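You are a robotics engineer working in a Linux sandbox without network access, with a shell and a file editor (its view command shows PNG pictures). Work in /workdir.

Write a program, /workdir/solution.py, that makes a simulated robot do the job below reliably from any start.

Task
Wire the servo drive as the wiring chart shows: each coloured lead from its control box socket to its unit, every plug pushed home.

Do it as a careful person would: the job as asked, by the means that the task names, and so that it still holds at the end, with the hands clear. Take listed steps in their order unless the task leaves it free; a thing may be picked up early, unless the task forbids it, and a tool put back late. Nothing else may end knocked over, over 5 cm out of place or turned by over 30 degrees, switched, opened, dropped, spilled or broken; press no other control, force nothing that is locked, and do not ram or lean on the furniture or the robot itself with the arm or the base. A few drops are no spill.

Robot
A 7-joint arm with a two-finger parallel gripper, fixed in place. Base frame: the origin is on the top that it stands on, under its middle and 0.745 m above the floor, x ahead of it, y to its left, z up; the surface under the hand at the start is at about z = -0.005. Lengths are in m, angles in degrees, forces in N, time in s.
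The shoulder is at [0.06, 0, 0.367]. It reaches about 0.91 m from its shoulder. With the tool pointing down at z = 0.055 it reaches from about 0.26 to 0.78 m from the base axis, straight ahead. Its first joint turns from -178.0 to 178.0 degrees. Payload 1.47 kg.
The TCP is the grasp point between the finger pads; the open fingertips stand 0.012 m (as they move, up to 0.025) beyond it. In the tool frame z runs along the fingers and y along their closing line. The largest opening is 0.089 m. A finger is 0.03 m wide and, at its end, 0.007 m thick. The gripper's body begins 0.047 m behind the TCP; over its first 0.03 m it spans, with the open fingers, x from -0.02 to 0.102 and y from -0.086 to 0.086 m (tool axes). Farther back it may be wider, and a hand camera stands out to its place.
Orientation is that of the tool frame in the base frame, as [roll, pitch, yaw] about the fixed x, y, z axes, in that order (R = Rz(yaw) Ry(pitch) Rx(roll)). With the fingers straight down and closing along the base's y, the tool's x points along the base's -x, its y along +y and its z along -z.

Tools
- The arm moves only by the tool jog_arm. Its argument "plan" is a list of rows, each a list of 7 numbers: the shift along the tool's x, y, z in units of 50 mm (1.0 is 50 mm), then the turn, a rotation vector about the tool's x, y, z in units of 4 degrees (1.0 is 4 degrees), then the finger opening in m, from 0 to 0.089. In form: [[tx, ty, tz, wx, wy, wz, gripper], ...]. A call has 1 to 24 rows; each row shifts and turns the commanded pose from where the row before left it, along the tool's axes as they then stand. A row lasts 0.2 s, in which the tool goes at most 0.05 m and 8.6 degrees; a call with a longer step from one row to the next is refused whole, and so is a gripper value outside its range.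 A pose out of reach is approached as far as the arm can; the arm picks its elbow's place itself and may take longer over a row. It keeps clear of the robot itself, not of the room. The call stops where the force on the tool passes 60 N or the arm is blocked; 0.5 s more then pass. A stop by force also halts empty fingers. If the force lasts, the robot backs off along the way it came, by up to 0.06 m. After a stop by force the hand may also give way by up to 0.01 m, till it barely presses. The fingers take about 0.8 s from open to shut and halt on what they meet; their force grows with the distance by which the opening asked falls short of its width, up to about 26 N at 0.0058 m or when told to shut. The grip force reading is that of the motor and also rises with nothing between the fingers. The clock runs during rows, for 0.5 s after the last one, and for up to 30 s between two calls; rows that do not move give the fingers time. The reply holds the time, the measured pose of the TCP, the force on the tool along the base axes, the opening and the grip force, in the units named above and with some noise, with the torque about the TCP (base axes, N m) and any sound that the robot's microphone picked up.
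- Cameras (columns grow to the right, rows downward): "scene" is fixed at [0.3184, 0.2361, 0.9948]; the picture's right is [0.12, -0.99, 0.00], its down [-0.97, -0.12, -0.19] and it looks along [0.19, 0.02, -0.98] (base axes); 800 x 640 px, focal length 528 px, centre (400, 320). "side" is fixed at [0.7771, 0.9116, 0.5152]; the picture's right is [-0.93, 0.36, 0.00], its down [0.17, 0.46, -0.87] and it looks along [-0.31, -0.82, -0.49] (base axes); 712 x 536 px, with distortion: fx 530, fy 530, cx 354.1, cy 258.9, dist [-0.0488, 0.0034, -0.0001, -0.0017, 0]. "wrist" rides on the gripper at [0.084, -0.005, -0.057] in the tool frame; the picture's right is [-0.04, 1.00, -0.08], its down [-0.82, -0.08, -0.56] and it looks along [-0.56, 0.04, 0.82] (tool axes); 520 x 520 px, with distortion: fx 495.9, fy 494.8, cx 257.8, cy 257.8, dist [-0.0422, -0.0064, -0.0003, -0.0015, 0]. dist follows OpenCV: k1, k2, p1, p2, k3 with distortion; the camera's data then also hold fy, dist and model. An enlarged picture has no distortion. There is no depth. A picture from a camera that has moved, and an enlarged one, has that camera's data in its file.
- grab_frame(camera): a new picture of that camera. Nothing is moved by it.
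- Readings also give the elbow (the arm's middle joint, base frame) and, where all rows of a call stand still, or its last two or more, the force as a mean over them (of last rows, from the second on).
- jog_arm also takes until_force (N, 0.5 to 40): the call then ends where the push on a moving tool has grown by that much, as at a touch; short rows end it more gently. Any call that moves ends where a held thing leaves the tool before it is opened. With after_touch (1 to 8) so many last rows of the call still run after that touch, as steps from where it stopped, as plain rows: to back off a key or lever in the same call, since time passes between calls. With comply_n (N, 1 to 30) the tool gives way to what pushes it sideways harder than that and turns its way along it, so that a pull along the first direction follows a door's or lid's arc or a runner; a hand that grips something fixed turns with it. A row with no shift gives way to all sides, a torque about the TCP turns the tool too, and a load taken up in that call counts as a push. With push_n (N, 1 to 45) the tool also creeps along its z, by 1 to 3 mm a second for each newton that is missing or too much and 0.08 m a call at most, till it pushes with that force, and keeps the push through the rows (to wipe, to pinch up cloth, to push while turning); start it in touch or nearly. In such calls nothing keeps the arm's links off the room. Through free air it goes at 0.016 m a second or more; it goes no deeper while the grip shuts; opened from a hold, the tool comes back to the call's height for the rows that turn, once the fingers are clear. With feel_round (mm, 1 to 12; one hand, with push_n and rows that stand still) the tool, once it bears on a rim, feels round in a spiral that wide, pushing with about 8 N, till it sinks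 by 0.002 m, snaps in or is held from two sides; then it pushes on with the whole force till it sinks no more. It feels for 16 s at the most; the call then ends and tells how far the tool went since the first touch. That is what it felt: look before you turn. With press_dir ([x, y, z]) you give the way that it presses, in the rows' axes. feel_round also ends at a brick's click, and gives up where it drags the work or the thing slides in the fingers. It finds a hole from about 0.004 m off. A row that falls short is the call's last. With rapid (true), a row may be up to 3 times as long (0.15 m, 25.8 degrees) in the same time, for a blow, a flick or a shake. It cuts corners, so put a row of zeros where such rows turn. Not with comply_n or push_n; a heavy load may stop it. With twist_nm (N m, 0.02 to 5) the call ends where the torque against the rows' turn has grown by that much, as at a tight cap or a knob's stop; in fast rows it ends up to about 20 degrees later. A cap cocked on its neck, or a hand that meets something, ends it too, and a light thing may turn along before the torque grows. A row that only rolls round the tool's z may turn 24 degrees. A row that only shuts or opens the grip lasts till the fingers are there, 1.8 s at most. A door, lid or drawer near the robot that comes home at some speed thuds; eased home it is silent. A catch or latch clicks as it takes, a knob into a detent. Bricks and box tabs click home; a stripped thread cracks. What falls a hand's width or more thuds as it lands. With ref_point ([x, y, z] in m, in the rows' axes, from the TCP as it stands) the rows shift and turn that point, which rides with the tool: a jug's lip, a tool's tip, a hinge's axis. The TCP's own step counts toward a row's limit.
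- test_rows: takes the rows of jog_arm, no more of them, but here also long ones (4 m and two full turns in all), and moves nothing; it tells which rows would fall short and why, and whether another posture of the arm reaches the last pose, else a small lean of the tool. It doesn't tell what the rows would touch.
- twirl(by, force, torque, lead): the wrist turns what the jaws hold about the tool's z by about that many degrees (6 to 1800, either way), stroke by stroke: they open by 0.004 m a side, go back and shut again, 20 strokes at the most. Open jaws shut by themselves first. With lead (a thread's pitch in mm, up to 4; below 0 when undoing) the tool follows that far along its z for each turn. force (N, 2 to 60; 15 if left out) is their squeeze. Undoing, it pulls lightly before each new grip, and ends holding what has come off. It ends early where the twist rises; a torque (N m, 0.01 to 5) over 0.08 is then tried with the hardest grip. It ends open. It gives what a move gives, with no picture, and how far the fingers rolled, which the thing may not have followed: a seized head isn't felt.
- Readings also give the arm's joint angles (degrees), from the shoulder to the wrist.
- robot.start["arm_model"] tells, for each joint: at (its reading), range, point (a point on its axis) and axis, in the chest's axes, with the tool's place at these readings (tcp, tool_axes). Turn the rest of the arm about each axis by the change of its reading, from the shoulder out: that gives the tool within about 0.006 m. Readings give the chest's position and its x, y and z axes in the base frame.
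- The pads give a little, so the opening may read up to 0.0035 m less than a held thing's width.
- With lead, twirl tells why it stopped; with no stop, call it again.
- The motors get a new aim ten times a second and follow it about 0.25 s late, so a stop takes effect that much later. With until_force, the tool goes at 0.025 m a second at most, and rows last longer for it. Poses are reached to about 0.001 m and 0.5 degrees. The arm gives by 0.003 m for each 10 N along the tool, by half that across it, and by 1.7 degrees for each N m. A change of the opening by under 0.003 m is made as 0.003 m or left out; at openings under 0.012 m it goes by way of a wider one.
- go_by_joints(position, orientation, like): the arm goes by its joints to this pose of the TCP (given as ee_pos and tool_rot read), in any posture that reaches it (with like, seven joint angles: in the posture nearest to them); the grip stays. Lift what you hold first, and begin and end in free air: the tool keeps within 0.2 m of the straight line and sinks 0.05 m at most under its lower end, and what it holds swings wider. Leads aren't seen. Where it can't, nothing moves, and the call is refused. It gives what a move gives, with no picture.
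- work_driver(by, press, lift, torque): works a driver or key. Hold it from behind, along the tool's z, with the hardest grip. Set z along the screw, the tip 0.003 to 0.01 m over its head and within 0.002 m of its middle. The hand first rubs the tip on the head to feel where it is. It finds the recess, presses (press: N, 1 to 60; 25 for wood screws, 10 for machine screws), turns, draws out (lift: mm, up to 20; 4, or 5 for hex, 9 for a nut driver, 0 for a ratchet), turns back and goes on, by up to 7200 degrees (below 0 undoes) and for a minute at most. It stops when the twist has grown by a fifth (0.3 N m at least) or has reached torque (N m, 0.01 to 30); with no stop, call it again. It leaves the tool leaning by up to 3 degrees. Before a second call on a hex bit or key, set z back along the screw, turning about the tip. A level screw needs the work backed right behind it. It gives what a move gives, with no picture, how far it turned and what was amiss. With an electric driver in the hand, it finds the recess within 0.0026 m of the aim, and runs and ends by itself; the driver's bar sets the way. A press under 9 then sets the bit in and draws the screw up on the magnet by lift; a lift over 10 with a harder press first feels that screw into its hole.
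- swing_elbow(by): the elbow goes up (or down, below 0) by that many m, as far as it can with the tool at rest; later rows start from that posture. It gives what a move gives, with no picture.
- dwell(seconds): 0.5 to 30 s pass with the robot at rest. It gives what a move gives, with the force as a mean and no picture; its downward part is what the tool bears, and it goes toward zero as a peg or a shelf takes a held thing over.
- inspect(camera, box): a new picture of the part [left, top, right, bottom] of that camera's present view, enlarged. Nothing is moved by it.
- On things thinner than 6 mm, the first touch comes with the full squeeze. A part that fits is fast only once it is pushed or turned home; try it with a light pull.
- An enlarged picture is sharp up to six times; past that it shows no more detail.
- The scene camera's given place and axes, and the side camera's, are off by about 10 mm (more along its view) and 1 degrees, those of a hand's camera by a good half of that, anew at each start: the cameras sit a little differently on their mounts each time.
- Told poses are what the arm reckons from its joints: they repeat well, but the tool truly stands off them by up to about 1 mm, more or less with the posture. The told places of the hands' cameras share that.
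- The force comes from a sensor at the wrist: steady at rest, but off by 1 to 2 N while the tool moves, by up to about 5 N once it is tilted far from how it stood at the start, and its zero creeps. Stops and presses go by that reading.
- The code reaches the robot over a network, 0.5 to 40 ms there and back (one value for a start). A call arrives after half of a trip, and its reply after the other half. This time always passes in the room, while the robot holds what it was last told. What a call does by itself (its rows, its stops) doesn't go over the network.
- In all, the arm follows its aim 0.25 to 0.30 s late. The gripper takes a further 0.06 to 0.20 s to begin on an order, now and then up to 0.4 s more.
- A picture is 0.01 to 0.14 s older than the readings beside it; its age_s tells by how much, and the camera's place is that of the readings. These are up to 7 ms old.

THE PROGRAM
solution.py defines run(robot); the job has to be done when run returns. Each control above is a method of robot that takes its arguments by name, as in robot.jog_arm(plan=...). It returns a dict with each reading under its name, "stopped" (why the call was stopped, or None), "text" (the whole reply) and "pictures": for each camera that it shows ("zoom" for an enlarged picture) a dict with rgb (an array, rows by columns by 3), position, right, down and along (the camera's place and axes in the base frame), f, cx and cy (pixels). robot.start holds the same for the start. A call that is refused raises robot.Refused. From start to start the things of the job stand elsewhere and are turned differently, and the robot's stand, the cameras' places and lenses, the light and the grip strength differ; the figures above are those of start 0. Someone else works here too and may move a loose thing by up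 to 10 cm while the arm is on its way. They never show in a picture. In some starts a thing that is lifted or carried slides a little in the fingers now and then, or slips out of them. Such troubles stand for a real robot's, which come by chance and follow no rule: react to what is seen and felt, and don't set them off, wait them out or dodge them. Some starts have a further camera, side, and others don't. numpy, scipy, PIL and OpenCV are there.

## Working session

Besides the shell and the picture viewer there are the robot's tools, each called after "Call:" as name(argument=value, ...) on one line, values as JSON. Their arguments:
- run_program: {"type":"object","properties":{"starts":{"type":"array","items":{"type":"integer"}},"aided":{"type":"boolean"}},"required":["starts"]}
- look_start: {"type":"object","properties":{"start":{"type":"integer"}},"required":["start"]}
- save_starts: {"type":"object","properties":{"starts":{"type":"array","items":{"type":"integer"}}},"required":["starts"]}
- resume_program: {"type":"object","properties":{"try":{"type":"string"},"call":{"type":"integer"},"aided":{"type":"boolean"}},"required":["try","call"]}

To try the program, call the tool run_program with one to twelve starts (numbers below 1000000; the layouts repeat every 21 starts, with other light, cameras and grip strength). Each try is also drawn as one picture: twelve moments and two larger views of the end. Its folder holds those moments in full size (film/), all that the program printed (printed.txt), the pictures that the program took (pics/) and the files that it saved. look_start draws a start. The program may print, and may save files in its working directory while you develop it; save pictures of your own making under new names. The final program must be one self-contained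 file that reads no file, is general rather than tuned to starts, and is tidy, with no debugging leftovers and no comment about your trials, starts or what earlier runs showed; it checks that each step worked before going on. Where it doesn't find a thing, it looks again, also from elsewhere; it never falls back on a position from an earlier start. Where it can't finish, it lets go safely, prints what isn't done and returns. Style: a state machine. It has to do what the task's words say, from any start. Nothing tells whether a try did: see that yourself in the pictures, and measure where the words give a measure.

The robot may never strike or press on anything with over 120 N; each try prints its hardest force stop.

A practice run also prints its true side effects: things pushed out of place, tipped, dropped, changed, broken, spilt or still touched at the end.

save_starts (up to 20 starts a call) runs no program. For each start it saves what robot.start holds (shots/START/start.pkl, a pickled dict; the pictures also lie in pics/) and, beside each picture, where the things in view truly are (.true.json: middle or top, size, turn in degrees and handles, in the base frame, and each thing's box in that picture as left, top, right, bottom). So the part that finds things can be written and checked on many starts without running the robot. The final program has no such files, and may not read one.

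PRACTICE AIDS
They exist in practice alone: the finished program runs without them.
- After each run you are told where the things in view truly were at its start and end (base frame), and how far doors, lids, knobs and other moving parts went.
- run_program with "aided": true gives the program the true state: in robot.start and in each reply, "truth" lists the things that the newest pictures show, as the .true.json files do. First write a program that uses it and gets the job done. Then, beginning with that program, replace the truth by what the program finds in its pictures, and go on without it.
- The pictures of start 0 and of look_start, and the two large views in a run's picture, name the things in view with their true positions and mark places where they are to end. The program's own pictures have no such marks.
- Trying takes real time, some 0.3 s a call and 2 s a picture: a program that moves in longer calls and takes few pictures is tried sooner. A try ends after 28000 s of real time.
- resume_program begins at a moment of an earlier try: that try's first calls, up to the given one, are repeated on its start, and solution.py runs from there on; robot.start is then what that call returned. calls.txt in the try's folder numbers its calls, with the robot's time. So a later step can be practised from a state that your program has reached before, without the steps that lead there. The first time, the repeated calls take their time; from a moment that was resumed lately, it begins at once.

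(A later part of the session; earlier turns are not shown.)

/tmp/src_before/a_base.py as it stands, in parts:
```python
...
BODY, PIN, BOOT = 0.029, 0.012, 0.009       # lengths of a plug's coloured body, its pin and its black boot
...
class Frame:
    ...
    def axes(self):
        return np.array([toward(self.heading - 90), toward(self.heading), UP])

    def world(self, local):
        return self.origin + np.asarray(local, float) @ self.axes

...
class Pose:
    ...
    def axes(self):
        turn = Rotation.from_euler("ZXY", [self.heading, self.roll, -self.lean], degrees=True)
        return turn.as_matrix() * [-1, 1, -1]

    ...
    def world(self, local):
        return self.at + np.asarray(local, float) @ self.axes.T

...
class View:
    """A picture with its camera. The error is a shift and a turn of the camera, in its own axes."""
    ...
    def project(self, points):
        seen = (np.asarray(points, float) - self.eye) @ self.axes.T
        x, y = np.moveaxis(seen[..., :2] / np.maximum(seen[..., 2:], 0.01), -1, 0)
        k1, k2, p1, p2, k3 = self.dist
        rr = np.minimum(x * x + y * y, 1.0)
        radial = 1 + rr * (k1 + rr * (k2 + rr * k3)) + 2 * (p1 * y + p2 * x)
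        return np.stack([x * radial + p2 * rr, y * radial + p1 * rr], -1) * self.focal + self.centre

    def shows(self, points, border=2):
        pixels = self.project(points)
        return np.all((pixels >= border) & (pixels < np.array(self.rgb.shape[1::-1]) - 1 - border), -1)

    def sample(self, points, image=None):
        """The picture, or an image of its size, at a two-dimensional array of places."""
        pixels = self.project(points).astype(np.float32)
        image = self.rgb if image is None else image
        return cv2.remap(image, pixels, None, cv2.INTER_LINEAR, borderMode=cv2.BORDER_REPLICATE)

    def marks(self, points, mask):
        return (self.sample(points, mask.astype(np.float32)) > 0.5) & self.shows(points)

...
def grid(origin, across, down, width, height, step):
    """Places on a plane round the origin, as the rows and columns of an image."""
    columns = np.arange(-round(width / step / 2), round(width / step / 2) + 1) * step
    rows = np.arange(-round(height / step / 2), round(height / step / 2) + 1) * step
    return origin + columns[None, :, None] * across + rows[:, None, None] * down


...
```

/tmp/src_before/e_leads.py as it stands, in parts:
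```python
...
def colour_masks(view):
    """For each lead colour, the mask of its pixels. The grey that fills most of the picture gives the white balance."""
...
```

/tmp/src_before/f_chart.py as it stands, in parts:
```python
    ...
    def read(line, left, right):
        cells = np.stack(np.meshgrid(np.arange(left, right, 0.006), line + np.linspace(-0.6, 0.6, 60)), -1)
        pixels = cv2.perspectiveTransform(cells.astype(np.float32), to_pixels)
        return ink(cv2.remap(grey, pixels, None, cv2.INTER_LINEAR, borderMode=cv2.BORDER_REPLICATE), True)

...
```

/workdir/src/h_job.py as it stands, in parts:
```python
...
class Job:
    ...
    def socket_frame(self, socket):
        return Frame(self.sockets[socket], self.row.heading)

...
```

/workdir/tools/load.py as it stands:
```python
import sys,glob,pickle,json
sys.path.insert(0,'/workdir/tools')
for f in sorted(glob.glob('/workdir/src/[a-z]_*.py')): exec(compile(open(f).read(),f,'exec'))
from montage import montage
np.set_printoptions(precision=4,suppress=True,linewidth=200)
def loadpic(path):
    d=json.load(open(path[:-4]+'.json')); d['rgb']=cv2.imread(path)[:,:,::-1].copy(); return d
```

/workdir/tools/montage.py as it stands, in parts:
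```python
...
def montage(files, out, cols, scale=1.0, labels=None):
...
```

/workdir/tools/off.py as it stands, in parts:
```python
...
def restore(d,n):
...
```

View /tmp/m2.png

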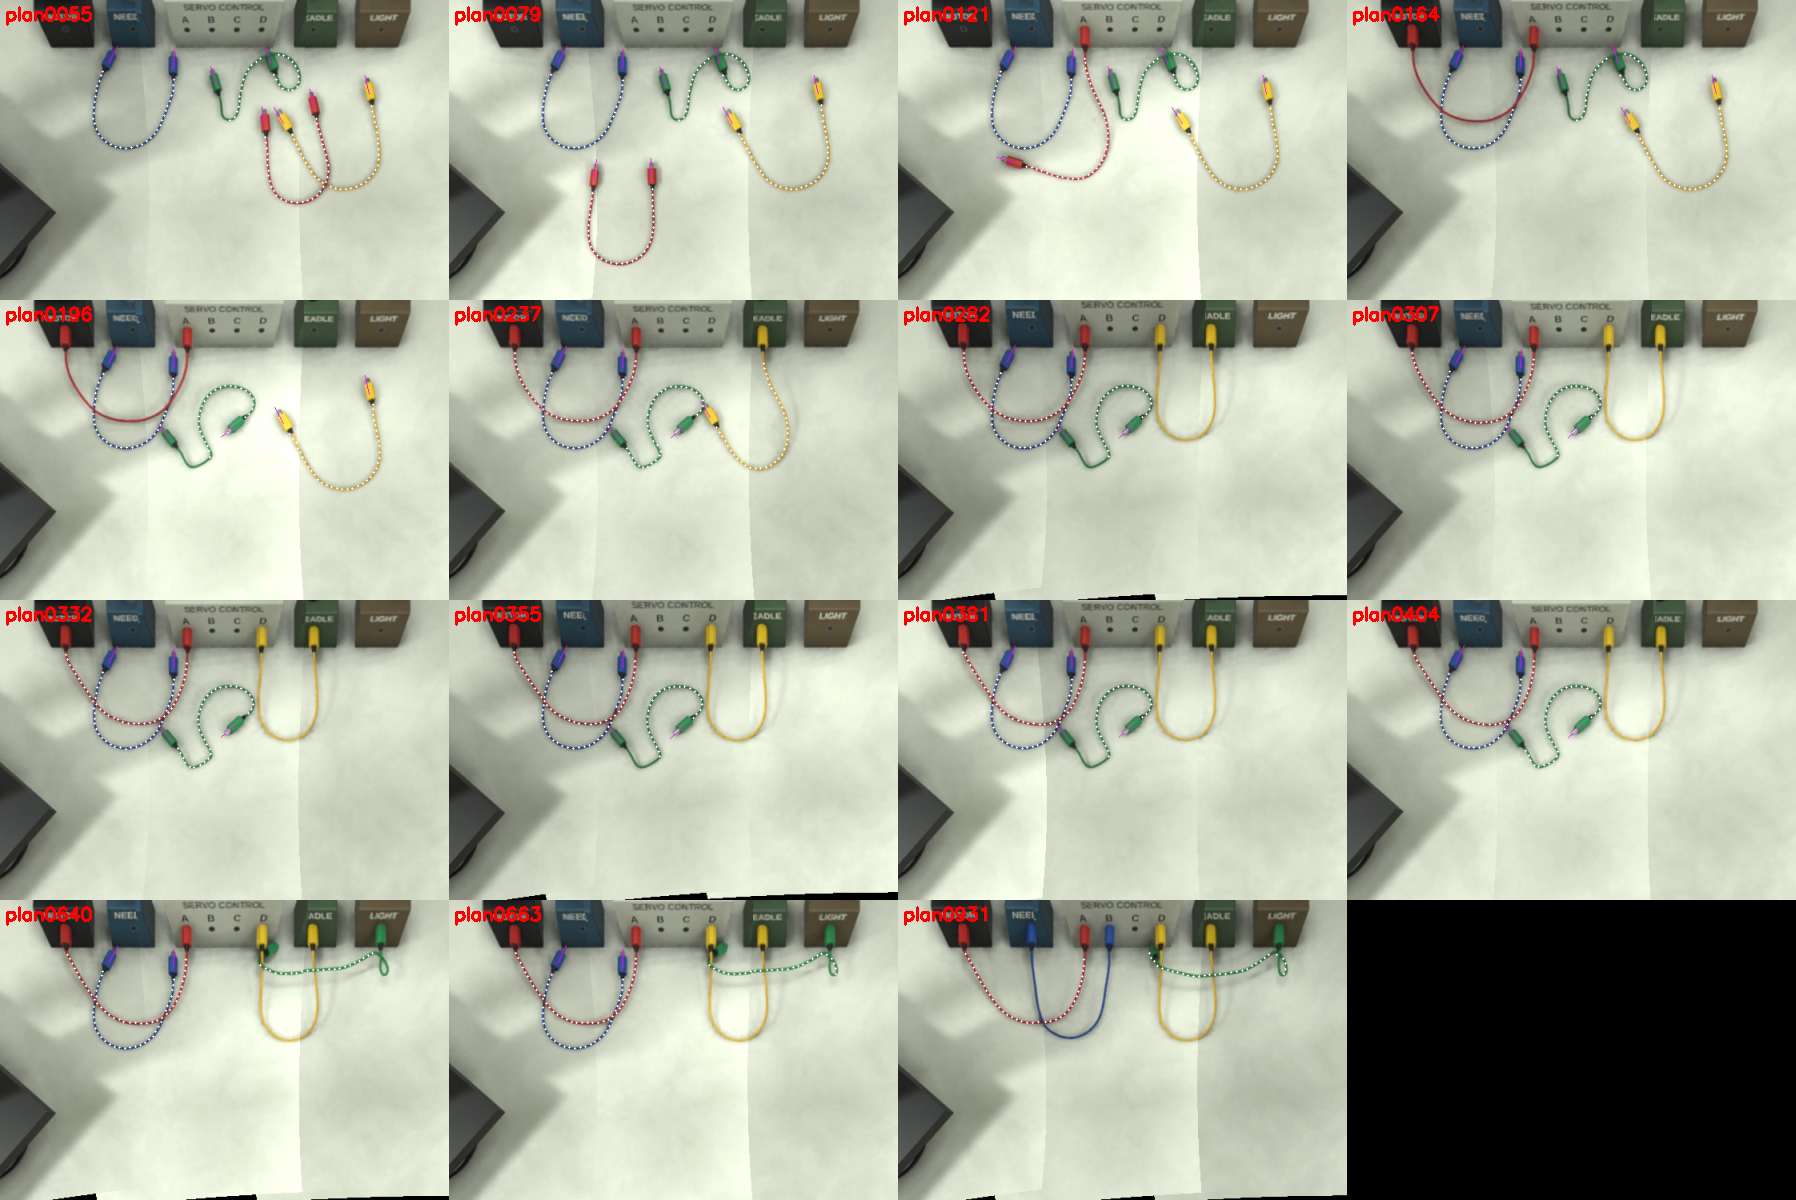

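```bash
cd /workdir && sed -n '/^  513 /,/^  529 /p' runs/040_start258/trace.txt | grep -v '^ *\[' | cut -c1-175; cat > /tmp/t12.py <<'E'
exec(open('/workdir/tools/off.py').read())
job,table,K=restore('040_start237',237)
T=K[237]; ims=[];lab=[]
for p,h in T['views']:
    v=View(p,T['err']); m=colour_masks(v)
    body=grid(job.socket_frame(4).world([0,-BODY/2,0]),*job.row.axes[:2],.008,.02,.002)
    print(v.shows(body).all(),v.marks(body,m['red']|h).mean(),v.sample(body).mean((0,1)))
    im=v.rgb[:,:,::-1].copy()
    if v.shows(body).all():
        for q in v.project(body).reshape(-1,2)[::5]: cv2.circle(im,tuple(q.astype(int).tolist()),0,(255,0,255),-1)
    ims.append(im);lab.append('237')
job,table,K=restore('040_start258',520)
for n,k in K.items():
    if 480<n<525 and 'picture' in k: ims.append(k['picture']['rgb'][:,:,::-1].copy());lab.append(f"258 {n} {k['tag']}")
for p,h in K[528]['views']: ims.append(p['rgb'][:,:,::-1].copy());lab.append('258 528')
montage(ims,'/tmp/m.png',3,1,lab)
E
python /tmp/t12.py; sed -n '/^  229 /,/^  238 /p' runs/040_start237/trace.txt | cut -c1-175
```

```text
  513 jog_arm {'plan': 4} 1027.8 [0.5616, -0.1705, 0.0539] [179.7, 3.5, -138.9] F [0.4, -1.3, -0.3] g 0.0158 q [-23, 38, 4, 115, 2, 26, 117] []
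INSERT 513 green 2 roll 0 first [ 0.2 -8.  -0.8] end [-0.2  2.1 -0.1 -0.5 -0.2] max 23.6 snap
  514 jog_arm {'plan': 3} 1029.2 [0.5615, -0.1706, 0.0537] [179.7, 3.5, -138.9] F [-0.1, -0.9, -1.0] g 0.0241 q [-24, 38, 4, 115, 2, 26, 117] []
  515 jog_arm {'plan': 3, 'until_force': 5.0} 1031.3 [0.5594, -0.1721, 0.0794] [179.3, 3.4, -139.1] F [-0.9, -2.1, -3.5] g 0.0241 q [-24, 34, 4, 116, 3, 29, 116] ['stopped in 
STATE check_plug green 2
  516 jog_arm {'plan': 4} 1032.7 [0.5409, -0.1718, 0.1035] [176.5, 2.7, -139.0] F [-6.1, -3.1, -37.2] g 0.0578 q [-24, 30, 4, 117, 4, 35, 115] []
  517 grab_frame {'camera': 'wrist'} []
OFF green 2 -1.8
STATE survey green 2
  518 jog_arm {'plan': 6} 1034.1 [0.4985, -0.1752, 0.1011] [167.2, -0.1, -136.0] F [16.8, -0.1, -28.2] g 0.0871 q [-26, 30, 3, 116, 5, 46, 109] ['stops so far: 1, the hardest 
  519 jog_arm {'plan': 6} 1035.0 [0.4952, -0.1736, 0.1016] [164.1, -0.2, -134.6] F [16.5, -2.3, -25.3] g 0.0884 q [-26, 31, 3, 113, 5, 51, 107] ['stops so far: 2, the hardest 
  520 go_by_joints {} 1036.0 [0.4963, -0.1742, 0.1037] [162.3, -0.2, -133.6] F [13.4, -1.7, -25.7] g 0.0884 q [-26, 32, 3, 111, 5, 54, 106] ['stops so far: 3, the hardest at 8
  521 jog_arm {'plan': 13} 1037.1 [0.4939, -0.1796, 0.1032] [161.3, -0.5, -131.1] F [11.9, 2.1, -21.6] g 0.0884 q [-26, 33, 2, 110, 5, 56, 104] ['stops so far: 4, the hardest 
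  522 jog_arm {'plan': 6} 1038.1 [0.4915, -0.1779, 0.1044] [160.8, -0.9, -130.6] F [14.1, -3.2, -24.1] g 0.0888 q [-26, 33, 1, 110, 4, 56, 103] ['stops so far: 5, the hardest 
  523 jog_arm {'plan': 6} 1039.1 [0.4919, -0.1778, 0.1073] [158.5, -0.8, -129.8] F [13.8, -3.5, -24.6] g 0.0888 q [-26, 34, 1, 107, 5, 60, 102] ['stops so far: 6, the hardest 
  524 go_by_joints {} 1040.1 [0.4918, -0.1782, 0.1105] [157.8, -0.7, -129.3] F [14.8, -1.3, -23.6] g 0.0891 q [-25, 34, 0, 106, 5, 62, 101] ['stops so far: 7, the hardest at 8
  525 jog_arm {'plan': 12} 1041.1 [0.4909, -0.1799, 0.1154] [157.4, -0.9, -129.4] F [13.5, -3.5, -17.6] g 0.0891 q [-25, 34, 0, 105, 5, 63, 101] ['stops so far: 8, the hardest
  526 jog_arm {'plan': 5} 1042.7 [0.4274, -0.2508, 0.2971] [-178.9, 0.3, -139.1] F [0.2, 0.0, -0.1] g 0.0884 q [-27, -4, -7, 126, -1, 56, 105] ['heard: pop, thud', 'stops so f
  527 jog_arm {'plan': 7} 1044.7 [0.3145, -0.3319, 0.381] [-179.1, -9.9, -139.4] F [0.1, -0.2, -0.8] g 0.0884 q [-33, -13, -13, 122, -13, 71, 98] ['stops so far: 8, the hardes
  528 grab_frame {'camera': 'wrist'} []
MOVES [('green', None, np.float64(-79.5))]
  529 test_rows {'plan': 10} ['every row is in reach']
False 0.0 [135.1636 137.8727 123.1818]
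True 1.0 [157.5455  47.9636  42.0182]
True 0.0 [43.5273 42.8    38.3273]
  229 jog_arm {'plan': 3} 454.1 [0.6171, -0.2629, 0.1222] [-154.6, 10.9, -133.2] F [0.7, 0.1, 0.0] g 0.0601 q [-26, 35, 3, 118, 14, 0, 97] []
  230 grab_frame {'camera': 'wrist'} []
OFF yellow 6 -0.2
STATE survey yellow 6
  231 jog_arm {'plan': 7} 456.2 [0.4358, -0.2517, 0.2928] [-179.8, 0.3, -138.2] F [0.8, -0.1, 0.3] g 0.0888 q [-22, -1, -12, 124, 0, 57, 104] []
  232 jog_arm {'plan': 10} 458.8 [0.4839, -0.4933, 0.4306] [-169.9, -9.6, -140.1] F [0.6, 0.0, 0.2] g 0.0888 q [-36, 30, -15, 64, -2, 77, 91] []
  233 grab_frame {'camera': 'wrist'} []
  234 jog_arm {'plan': 12} 461.8 [0.2381, -0.2191, 0.4191] [164.6, -9.4, -135.5] F [0.6, 0.1, 0.2] g 0.0888 q [-29, -26, -11, 124, -12, 98, 99] []
  235 grab_frame {'camera': 'wrist'} []
  236 jog_arm {'plan': 7} 463.8 [0.3485, -0.3427, 0.436] [179.9, -10.0, -138.2] F [0.7, 0.3, 0.1] g 0.0888 q [-29, -6, -14, 106, -12, 81, 96] []
  237 grab_frame {'camera': 'wrist'} []
MOVES [('red', None, -78.0)]
  238 test_rows {'plan': 9} ['every row is in reach']
```

View /tmp/m.png

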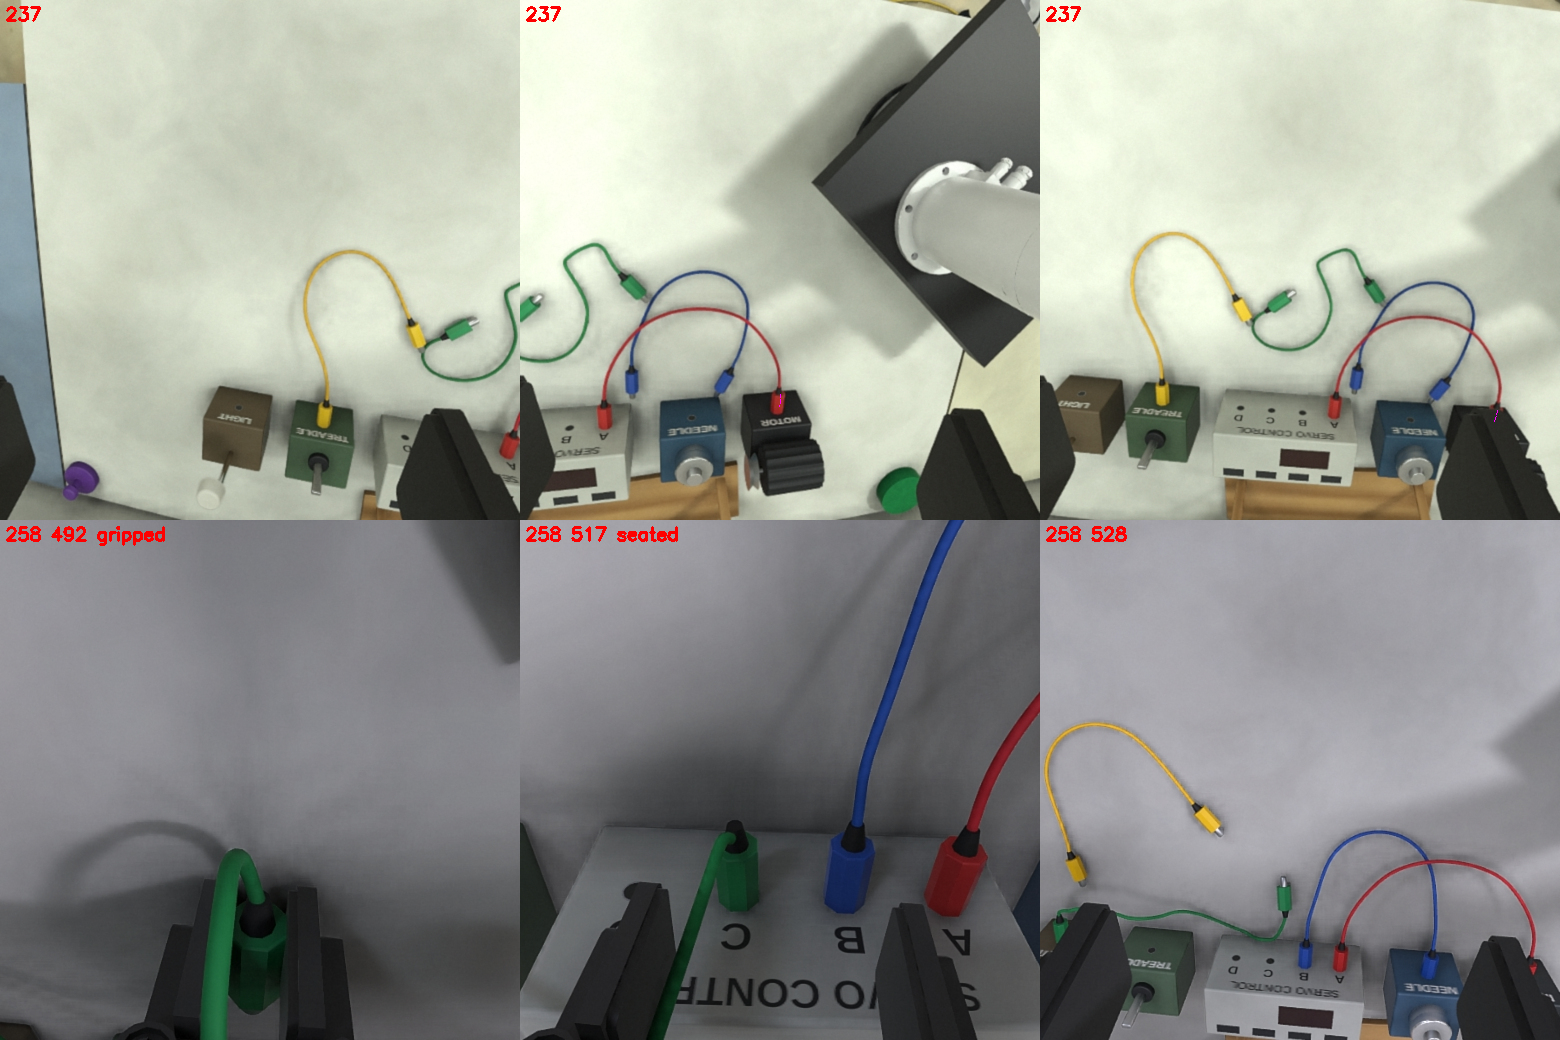

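```bash
cd /workdir && for n in 215 236; do sed -n "/^INSERT $n /,/\]\]/p" runs/040_start81/trace.txt; done; grep "^OFF green 7" runs/040_start81/trace.txt | tr '\n' ';'; echo; grep "^OFF blue 1" runs/040_start165/trace.txt | tr '\n' ';'; echo; for f in runs/02[5-9]*/trace.txt runs/0[34]*/trace.txt; do grep -E "^(INSERT|OFF)" $f | awk -v f=$f '/^INSERT/{k=$3" "$4; if($0!~/snap/ && !(k in sn)) bad[k]=1; if($0~/snap/) sn[k]=1; s[k]=s[k] ($0~/snap/?" SNAP":" push")} /^OFF/{k=$2" "$3; s[k]=s[k]" "$4} END{for(k in bad) print f,k,s[k]}'; done
```

```text
INSERT 215 green 7 roll 0 first [-0.2 -7.2  0.8] end [-0.3 -1.3  0.9 -0.7  0.2] max 9.4 
[[ 6.   -0.2  -7.2   0.8  -3.4  -4.2   3.   -0.05 -0.02  0.3   0.4  16.  ]
 [ 9.   -0.3  -6.7   1.   -0.7  -4.6   2.3  -0.06  0.01 -0.4   0.3  16.  ]
 [12.   -0.4  -3.4   0.9  -1.6  -5.6   2.    0.01 -0.02 -0.7   0.2  16.  ]
 [16.   -0.2  -1.4   0.9  -3.4  -9.4   3.4  -0.06  0.01 -0.9   0.1  16.  ]
 [ 2.   -0.3  -1.3   0.9   0.4   0.2   1.1   0.03  0.03 -0.7   0.2  16.  ]
 [ 0.   -0.3  -1.3   0.9   0.1   0.1   0.7  -0.01  0.03 -0.7   0.2  16.  ]]
INSERT 236 green 7 roll 0 first [-0.  -1.   0.5] end [-0.1  0.6  0.7  1.6  1.3] max 10.3 
[[  4.    -0.    -1.     0.5   -2.2   -3.5    1.6    0.06   0.     0.     0.3   16.  ]
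 [  8.     0.1   -0.9    0.5   -2.5   -6.     1.8    0.07   0.02   0.4    0.3   16.  ]
 [ 12.     0.1   -0.9    0.4   -2.    -8.5    1.9    0.    -0.01   0.9    0.8   16.  ]
 [ 16.     0.     0.6    0.7   -0.5  -10.3    0.9    0.06   0.03   0.7    0.3   16.  ]
 [  2.     0.     0.7    0.7    0.3   -1.2    0.9    0.06   0.05   1.5    0.8   16.  ]
 [  0.    -0.1    0.6    0.7    1.4    0.1    0.3    0.01   0.04   1.6    1.3   16.  ]]
OFF green 7 0.5;OFF green 7 0.7;OFF green 7 0.1;OFF green 7 1.7;
OFF blue 1 0.5;OFF blue 1 4.3;OFF blue 1 4.3;OFF blue 1 -0.1;OFF blue 1 0.1;
runs/027_start54/trace.txt red 4  push 6.4 6.4 SNAP 0.8 1.4
runs/029_start1014/trace.txt green 2  push 4.2 4.0 push 0.6 0.6
runs/038_start69/trace.txt green 7  push 8.5 8.5 SNAP 2.3 1.5
runs/039_start174/trace.txt green 2  push push 3.4 3.4 SNAP -0.6 0.4
runs/040_start6/trace.txt green 7  push SNAP -0.4 0.4
runs/040_start81/trace.txt green 7  push 0.5 0.7 push 0.1 1.7
```

```bash
cd /workdir; ls; ls src tools; wc -l src/*.py; cat tools/build.sh; cat tools/sub.py
```

```text
__pycache__
lib0.py
pics
runs
shots
solution.py
solution_v7_final.py
src
src_v1
src_v2
src_v3
src_v4
src_v5
src_v6
src_v7
src_v8
start0
tools
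view
src:
a_base.py
b_arm.py
c_row.py
d_room.py
dev.py
e_leads.py
f_chart.py
g_plan.py
h_job.py

tools:
build.sh
cam.py
depth.py
dev_tilt.py
drop.py
held.py
ins.py
kept.py
load.py
montage.py
off.py
slip.py
sub.py
tilt_eval.py
tilt_eval2.py
tilts.py
tip.py
tr.sh
  199 src/a_base.py
  119 src/b_arm.py
   82 src/c_row.py
   62 src/d_room.py
  109 src/dev.py
  252 src/e_leads.py
   61 src/f_chart.py
  315 src/g_plan.py
  508 src/h_job.py
 1707 total
#!/bin/sh
cd /workdir; if [ "$1" = final ]; then cat src/[a-z]_*.py > solution.py; else cat src/[a-z]_*.py src/dev.py > solution.py; fi; python -m py_compile solution.py
def sub(f,a,b):
    f='/workdir/src/'+f
    t=open(f).read(); assert t.count(a)==1,(f,a,t.count(a)); open(f,'w').write(t.replace(a,b))
```

```bash
cd /workdir; cat src/h_job.py | sed -n 1,420p
```

```text
# ----------------------------------------------------------------------------------------------------- the job

class Job:
    """The state machine. Each state is a method that returns the next state, or raises Trouble.

    find_row > measure_sockets > read_chart > touch_table > survey
    survey > approach > pick > lay_out > survey
    survey > approach > pick > size_up > carry > find_hole > push_home > check_plug (> push_again > check_plug) > survey
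    survey > review > report
    Trouble > recover > find_row or survey, and report after too many
    """

    def __init__(self, robot):
        self.robot = robot
        self.arm = Arm(robot)
        self.row = self.room = self.move = None
        self.target = None          # the pose that is taken to have the held plug home
        self.sockets = {}           # 0 to 3 on the control box and 4 to 7 on the units, each from the left
        self.labels = []
        self.wiring = {}            # for each colour its two sockets, the one that is farther from the robot first
        self.seated = {}            # for each socket with a plug in it, the move that put it there
        self.home = {}              # for each socket whose plug is home, how far that was seen to stand off
        self.laid = None            # the colour of the lead that has just been laid out anew
        self.missed = []            # the grips that were tried since a lead was last held
        self.pluggings, self.layings, self.pushes = Counter(), Counter(), Counter()
        self.offsets = [0.0005 * UP]        # how far from their reckoned places the holes were felt
        self.holding = False
        self.no_load = np.zeros((2, 3))
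        self.troubles = 0
        self.fresh_start = self.find_row

    @property
    def near(self):
        """1 if the robot stands to the right of the row's middle, else -1."""
        return np.sign(self.row.local(self.arm.shoulder)[0])

    @property
    def body_length(self):
        """The length of a plug's coloured body, which is made to the scale of the control box."""
        return BODY * gap(self.sockets[0], self.sockets[3]) / (3 * SOCKET_PITCH)

    def open_sockets(self, colour):
        return [socket for socket in self.wiring[colour] if socket not in self.seated]

    def socket_frame(self, socket):
        return Frame(self.sockets[socket], self.row.heading)

    def run(self):
        state = self.find_row
        while state:
            try:
                state = state()
            except (Trouble, self.robot.Refused, ValueError, cv2.error) as trouble:
                print(f"{state.__name__}: {trouble}")
                self.troubles += 1
                state = self.report if state == self.recover else self.recover

    # Getting about.

    def way_to(self, pose):
        """The way to a pose, straight or over whatever is between."""
        ends = [self.arm.aim, pose]
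        needed = min(0.015, 0.9 * self.room.clearance(ends, self.arm.opening))
        for height in (0.0, 0.16, 0.24, 0.3):
            way = [end.shifted((height - end.at[2]) * UP) for end in ends if end.at[2] < height] + [pose]
            if self.room.clearance(self.arm.steps(way, 0.02, 10)[0], self.arm.opening) >= needed:
                return way
        raise Trouble("there is no free way")

    def travel(self, pose):
        self.arm.go(*self.way_to(pose), settle=2)

    def go_to_middle(self):
        arm = self.arm
        arm.opening = WIDE
        middle = Pose(self.row.world([0, -0.17, 0.3]), self.row.heading)
        there = arm.move(*self.way_to(middle))
        if not there:
            arm.move(replace(arm.aim, at=middle.at))
        if arm.twisted or not there:
            arm.swing_to(middle)

    def view_from(self, pose):
        """A picture from a pose; None, with the hand back in the middle, if the arm does not get there."""
        return self.arm.look() if self.arm.move(*self.way_to(pose), settle=2) else self.go_to_middle()

    def view_of(self, target, distance, turn=0.0, lean=0.0, roll=0.0):
        """A picture of the target, from as near to that attitude as the arm gets; None if it gets nowhere near.
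        After a trouble the things are seen from another distance."""
        arm = self.arm
        distance *= (1.0, 1.07, 0.94)[self.troubles % 3]
        for tried in sorted(range(-50, 51, 5), key=lambda tried: abs(tried - roll)):
            pose = arm.looking_at(target, distance, Pose(target, self.row.heading + turn, lean, tried))
            in_the_open = pose.at[2] > 0.08 and gap(pose.at, arm.shoulder) > 0.26
            if in_the_open and arm.reaches(pose, 0.032) and self.room.clearance([pose], WIDE) > 0.025:
                return self.view_from(pose)
        return None

    def hand_mask(self, view):
        return view.covered([self.arm.pose.world(corners(*box)) for box in finger_boxes(self.arm.width - 0.004)[:6]])

    def overview(self):
        """Looks over the table. A plug that is no longer in its socket counts as loose again."""
        self.go_to_middle()
        views = []
        for across in (-0.28, 0.28, 0):
            view = self.view_of(self.row.world([across * self.near, -0.2, 0]), 0.5, lean=-10)
            if view:
                views.append((view, self.hand_mask(view)))
        if self.arm.twisted:
            self.go_to_middle()
        for view, hand in views:
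            masks = colour_masks(view)
            for socket, move in list(self.seated.items()):
                body = grid(self.socket_frame(socket).world([0, -BODY / 2, 0]), *self.row.axes[:2], 0.008, 0.02, 0.002)
                if view.shows(body).all() and view.marks(body, masks[move.colour] | hand).mean() < 0.2:
                    self.unseat(socket)
                    self.troubles += 1
        return Table(views, self.row, self.room, self.row.world([0, -0.2, 0]), 1.04, 0.56)

    def unseat(self, socket):
        del self.seated[socket], self.room.plugs[socket], self.pushes[socket]
        self.home.pop(socket, None)

    # States that find things.

    def find_row(self):
        """Finds the control box in the scene picture, with the arm drawn aside if need be, and then from close by."""
        arm = self.arm
        for swing in (0, 50, -100, None):
            view = View(self.robot.grab_frame(camera="scene")["pictures"]["scene"])
            middle = view.eye + view.axes[2] * (BOX_HEIGHT - view.eye[2]) / view.axes[2, 2]
            score, row = find_control_box(view, middle, 1.2, 0.004, range(0, 360, 4))
            if score > 0.7:
                break
            if swing is None:
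                raise Trouble("the control box is not to be seen")
            drawn_in = arm.shoulder + 0.3 * toward(arm.azimuth(arm.aim.at) + swing) + 0.1 * UP
            arm.go(arm.aim.shifted((drawn_in - arm.aim.at) * UP), Pose(drawn_in, arm.aim.heading + swing))
        azimuth = arm.azimuth(row.origin)
        self.row = row = Frame(row.origin, azimuth + (row.heading - azimuth) % 360)
        self.room = Room(row, UNIT_PLACES)
        middle, top = row.world([[0, -0.17, 0.3], [0, UNIT_DEPTH / 2, BOX_HEIGHT]])
        arm.go(arm.aim.shifted(min(0, -0.03 - row.local(arm.aim.at)[1]) * row.axes[1]))
        arm.move(Pose(middle, 180 + arm.azimuth(middle) - np.clip(arm.wrist_turn(arm.aim), -120, 120)))
        arm.swing_to(Pose(middle, row.heading))
        view = self.view_of(top, 0.33) or arm.look()
        score, self.row = find_control_box(view, top, 0.36, 0.0015, row.heading + np.arange(-6, 7))
        if score < 0.62:
            raise Trouble("the control box is not where it seemed to be")
        self.room = Room(self.row, UNIT_PLACES)
        return self.measure_sockets

    def measure_sockets(self):
        """Sights the holes from many sides and distances, which also gives the error of the hand camera."""
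        arm, near = self.arm, self.near
        sightings, self.sockets, arm.camera_error = [], {}, np.zeros(6)

        def sight(numbers, across, width, height, aside, *viewpoint):
            middle, target = self.row.world([[across, 0, SOCKET_HEIGHT], [across + aside, 0, SOCKET_HEIGHT]])
            view = self.view_of(target, *viewpoint)
            holes = dict(zip(numbers, find_holes(view, self.row, middle, width, height, len(numbers)) if view else []))
            if len(holes) == len(numbers):
                new = [(number, view.picture, view.project(hole)) for number, hole in holes.items()]
                *fit, misses = adjust(sightings + new, self.row, holes | self.sockets, arm.camera_error)
                if misses.max() < 6:
                    self.row, self.sockets, arm.camera_error = fit
                    sightings.extend(new)

        square_on = (0, 0.26, 0, 25), (0, 0.2, 0, 25), (-0.08, 0.35, 0, 25), (0.08, 0.35, 0, 25)
        slanting = (0, 0.26, 30, 15, -30), (0, 0.26, 30, 10, 30), (0, 0.26, -25, 15, 30), (0, 0.26, -25, 10, -30)
        for viewpoint in square_on + slanting:
            sight((0, 1, 2, 3), 0.0, 0.165, 0.03 if sightings else 0.04, *viewpoint)
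        for side, numbers in ((-1, (4, 5)), (1, (6, 7))):
            self.go_to_middle()
            viewpoints = ((0.26, -25, 22), (0.3, -15, 5), (0.22, -15, 12)) if side == near else (
                (0.22, 0, 25), (0.26, 25, 25), (0.32, 10, 20))
            for distance, turn, lean in viewpoints:
                sight(numbers, 0.227 * side, 0.19, 0.016, 0, distance, turn * near, lean)
        if any(sum(seen == number for seen, _, _ in sightings) < (5 if number < 4 else 2) for number in range(8)):
            raise Trouble("not all sockets were found")
        self.labels = [[] for _ in range(8)]
        for number, picture, _ in sightings:
            label = socket_label(View(picture, arm.camera_error), self.row, self.sockets[number], number < 4)
            if label is not None:
                self.labels[number].append(label)
        self.room = Room(self.row, [self.row.local(self.sockets[number])[0] for number in range(4, 8)])
        return self.read_chart

    def read_chart(self):
        """Matches the letters and names on the chart with those over the sockets."""
        self.go_to_middle()
        for across, distance, lean in ((0, 0.5, 52), (-0.1, 0.55, 48), (0.1, 0.55, 48), (0, 0.42, 58)):
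            target = self.row.world([across, 0.16, 0.28])
            view = self.view_of(target, distance, lean=lean)
            bars = chart_bars(view, grid(target, self.row.axes[0], -UP, 0.8, 0.4, 0.001)) if view else []
            if sorted(colour for colour, _ in bars) != sorted(COLOURS):
                continue
            letters, names = chart_lines(view, bars)
            outlets, units = pair_up(letters, self.labels[:4]), pair_up(names, self.labels[4:])
            if outlets is not None and units is not None:
                for (colour, _), *pair in zip(bars, outlets.tolist(), (units + 4).tolist()):
                    self.wiring[colour] = sorted(pair, key=lambda n: self.near * self.row.local(self.sockets[n])[0])
                return self.touch_table
        raise Trouble("the chart could not be read")

    def touch_table(self):
        """Feels for the table's height on a free spot."""
        arm, things = self.arm, self.overview().points(COLOURS)
        spots = grid(self.row.world([0, -0.15, 0]), *self.row.axes[:2], 0.24, 0.2, 0.02).reshape(-1, 3)
        spot = max(spots, key=lambda spot: min(gap(spot, things), 0.06) - 0.05 * gap(spot, self.row.origin))
        pose = Pose(spot + TIP * UP, self.row.heading)
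        arm.opening = 0.02
        self.travel(pose.shifted(0.02 * UP))
        missed = arm.move(pose.shifted(-0.012 * UP), step=0.001, until_force=3)
        self.room.table = arm.pose.at[2] - TIP
        arm.go(pose.shifted(0.1 * UP))
        if missed or abs(self.room.table - spot[2]) > 0.007:
            raise Trouble("the table is not where it seemed to be")
        self.fresh_start = self.survey
        return self.survey

    # States that handle the leads.

    def survey(self):
        if len(self.seated) == 8:
            return self.review
        self.move = move = Planner(self, self.overview(), 0.0015, self.missed).choose()
        if not move:
            self.missed = []
            raise Trouble("no lead is seen that can be gripped")
        self.missed.append(move.grip)
        (self.layings if move.way else self.pluggings)[move.colour] += 1
        return self.approach if self.troubles < MOST_TROUBLES else self.report

    def approach(self):
        """Looks at the lead from close over it and sets the grip right."""
        for _ in range(3):
            move, over = self.move, self.move.grip.backed(0.075)
            self.arm.opening = 0.06 if self.room.clearance([over], 0.06) > 0.003 else move.opening
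            self.travel(over)
            view = self.arm.look()
            table = Table([(view, self.hand_mask(view))], self.row, self.room, move.grip.at, 0.24, 0.24)
            self.move = Planner(self, table).refine(move)
            if not self.move:
                raise Trouble("the lead is not where it was, or can't be gripped")
            if gap(self.move.grip.at, move.grip.at) < 0.008:
                return self.pick
        raise Trouble("the lead keeps moving")

    def take(self, grip, opening, closed=0.0):
        """Comes down along the fingers to a pose and closes them, just clear of whatever they touch there."""
        arm = self.arm
        arm.opening = opening
        arm.go(*self.way_to(grip.backed(0.05)), settle=4)
        self.no_load = arm.load
        if not arm.move(grip.backed(0.001), step=0.004, until_force=4):
            if norm(arm.pose.at - grip.at) > 0.006:
                raise Trouble("the fingers met something")
            grip = grip.backed(-grip.local(arm.pose.at)[2])
        arm.go_exactly(grip)
        bearing = (self.no_load[0] - arm.load[0]) @ grip.axes[:, 2]
        if bearing > 2:
            arm.go(arm.aim.backed(0.0004 * bearing), settle=2)
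        arm.grip(closed)

    def pick(self):
        self.target = None
        self.take(self.move.grip, self.move.opening)
        self.check_hold()
        self.missed = []
        return self.lay_out if self.move.way else self.size_up

    def check_hold(self):
        least, most = (0.012, 0.0185) if self.move.plug else (0.0008, 0.0055)
        self.holding = least < self.arm.width < most
        if not self.holding:
            raise Trouble("the fingers don't hold the lead")

    def tow(self, *poses):
        """Takes the held lead as near to each pose as the arm gets. It goes on after a tug that does not last."""
        arm = self.arm
        for pose in poses:
            for tries_left in (2, 1, 0):
                arm.move(pose, step=0.02, until_force=TOW)
                self.check_hold()
                if not arm.reading["stopped"]:
                    break
                if norm(arm.load[0] - self.no_load[0]) > 2 or not tries_left:
                    raise Trouble("the lead has caught on something")

    def lay_out(self):
        arm, move = self.arm, self.move
        self.tow(arm.aim.backed(0.006), *move.way)
        if arm.aim.at[2] > move.way[-1].at[2] + 0.01:
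            raise Trouble("the arm fell short")
        self.laid, self.pluggings[move.colour] = move.colour, 0
        self.troubles += self.layings[move.colour] > 2
        self.let_go()
        return self.survey

    def size_up(self):
        """Looks how the plug has come to sit between the fingers. One with its nose well up is gripped anew."""
        arm, move = self.arm, self.move
        middle = move.plug.frame.world([0, (move.plug.length - self.body_length) / 2, arm.width / 2 - PLUG_RADIUS])
        centred = arm.pose.world(arm.pose.local(middle) * [1, 0, 1])
        plug = replace(move.plug, frame=Frame(centred, arm.pose.heading), length=self.body_length)
        tilt = plug_tilt(arm.look(), plug, arm.width / 2)
        self.move = replace(move, plug=replace(plug, tilt=tilt))
        if tilt < 4 or move.plug.tilt:
            return self.carry
        self.let_go()
        return self.approach

    def carry(self):
        """Takes the plug to just before its socket, and levels it as far as there is room."""
        arm, move = self.arm, self.move
        tip, bottom = arm.pose.local(move.plug.tip(arm.pose.heading)), self.socket_frame(move.socket).world([0, PIN, 0])
        for home in move.homes:
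            home = replace(home, lean=max(home.lean, move.grip.lean - move.plug.tilt)).placing(tip, bottom)
            way = carrying(arm.aim, home)
            if arm.can_follow(*way, home):
                self.move, self.target = replace(move, homes=(home,)), home
                self.tow(*way)
                return self.find_hole
        raise Trouble("the arm can't take the plug to its socket from here")

    def short_of_home(self):
        return (self.target.at - self.arm.pose.at) @ self.row.axes[1]

    def tipped_home(self, tilt):
        """The pose that has the pin home if the plug is held with its nose up by that much.
        The hand is tipped to level the plug, as far as there is room."""
        home = self.move.homes[0]
        rear, tip = self.socket_frame(self.move.socket).world([[0, -BODY, 0], [0, PIN, 0]])
        level = replace(home, lean=home.lean - tilt).placing(home.local(rear), rear)
        for share in np.linspace(1, 0, 11):
            pose = home.blend(level, share).placing(level.local(tip), tip)
            if self.arm.reaches(pose, 0.012) and self.room.clearance([pose], 0.022) > 0.002:
                break
        return pose

    def press(self, push):
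        """One step toward pushing the plug with that force, giving way to what pushes or tilts its pin."""
        arm, target = self.arm, self.target
        right, ahead, _ = self.row.axes
        pin = target.local(self.sockets[self.move.socket] + 0.7 * PIN * ahead)
        force, torque = arm.load - self.no_load
        tilt = 7.0 * (torque - np.cross(arm.pose.axes @ pin, force))
        error = force + push * ahead
        least_lean = min(target.lean, self.move.homes[0].lean - 4)
        attitude = replace(arm.aim, heading=np.clip(arm.aim.heading + tilt[2], target.heading - 6, target.heading + 6),
                           lean=np.clip(arm.aim.lean + tilt @ right, least_lean, target.lean + 10))
        shift = 0.00025 * (error + (error @ ahead) * ahead)
        arm.move(attitude.placing(pin, arm.aim.world(pin) + shift), step=0.002, settle=3)
        if arm.width < 0.002:
            self.check_hold()

    def find_hole(self):
        """Tries the pin where the hole is expected, going by the plugs so far, and then round it, till it goes in."""
        arm, home, ahead = self.arm, self.move.homes[0], self.row.axes[1]
        tip = self.sockets[self.move.socket] + PIN * ahead
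        arm.sounds, inside = "", PIN / 2
        for left, tilt in SEARCH:
            self.target = self.tipped_home(tilt).shifted(left * home.axes[:, 1] + np.median(self.offsets, 0))
            arm.go_exactly(self.target.shifted(-(PIN + 0.008) * ahead), step=0.004)
            self.no_load = arm.load
            arm.move(self.target, step=0.002, until_force=3)
            arm.move(arm.aim, settle=2)
            touch = self.short_of_home()
            for push in (6, 9, 12, 14, 14):
                self.press(push)
                if self.short_of_home() < max(touch - 0.0025, inside):
                    offset = self.row.local(arm.pose.world(home.local(tip))) - self.row.local(tip)
                    if norm(offset[::2]) < 0.0045:
                        self.offsets.append(offset[::2] @ self.row.axes[::2])
                    return self.push_home
            inside = touch - 0.0025
            arm.go(arm.pose.shifted(-0.005 * ahead), step=0.003)
            self.check_hold()
        raise Trouble("the pin does not find the hole")

    def push(self, most):
        """Pushes harder and harder till the plug has snapped in, once more after that, and eases off again.
        It gives up where the fingers have slid along the plug nearly to the socket."""
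        arm = self.arm
        fingertips = np.concatenate([corners(*box) for box in finger_boxes(arm.width)[:2]])
        for push in [*range(16, most + 1, 4), most]:
            snapped = "snap" in arm.sounds
            self.press(push)
            slid = self.row.local(arm.pose.world(fingertips))[:, 1].max() > -0.0025
            if snapped or slid or arm.reading["stopped"]:
                break
        arm.move(arm.pose, step=0.002, settle=2)
        self.press(2)
        self.press(0)

    def moves_aside(self):
        """Whether the held plug goes a little to the side without resisting."""
        arm, here = self.arm, self.arm.aim
        free = arm.move(here.shifted(0.008 * self.row.axes[0]), step=0.001, until_force=3)
        arm.move(here, step=0.002)
        return free

    def push_home(self):
        move = self.move
        self.seated[move.socket], self.holding = move, False
        self.room.add_plug(move.socket, self.socket_frame(move.socket))
        self.push(40)
        if "snap" not in self.arm.sounds and self.moves_aside():
            self.unseat(move.socket)
            self.check_hold()
            raise Trouble("the pin is not in the hole")
        self.let_go()
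        return self.check_plug

    def plug_views(self):
        """Pictures of the plug of the present move, from close over it and then from farther off."""
        yield self.view_from(self.move.homes[0].backed(0.075))
        for distance in (0.23, 0.3):
```

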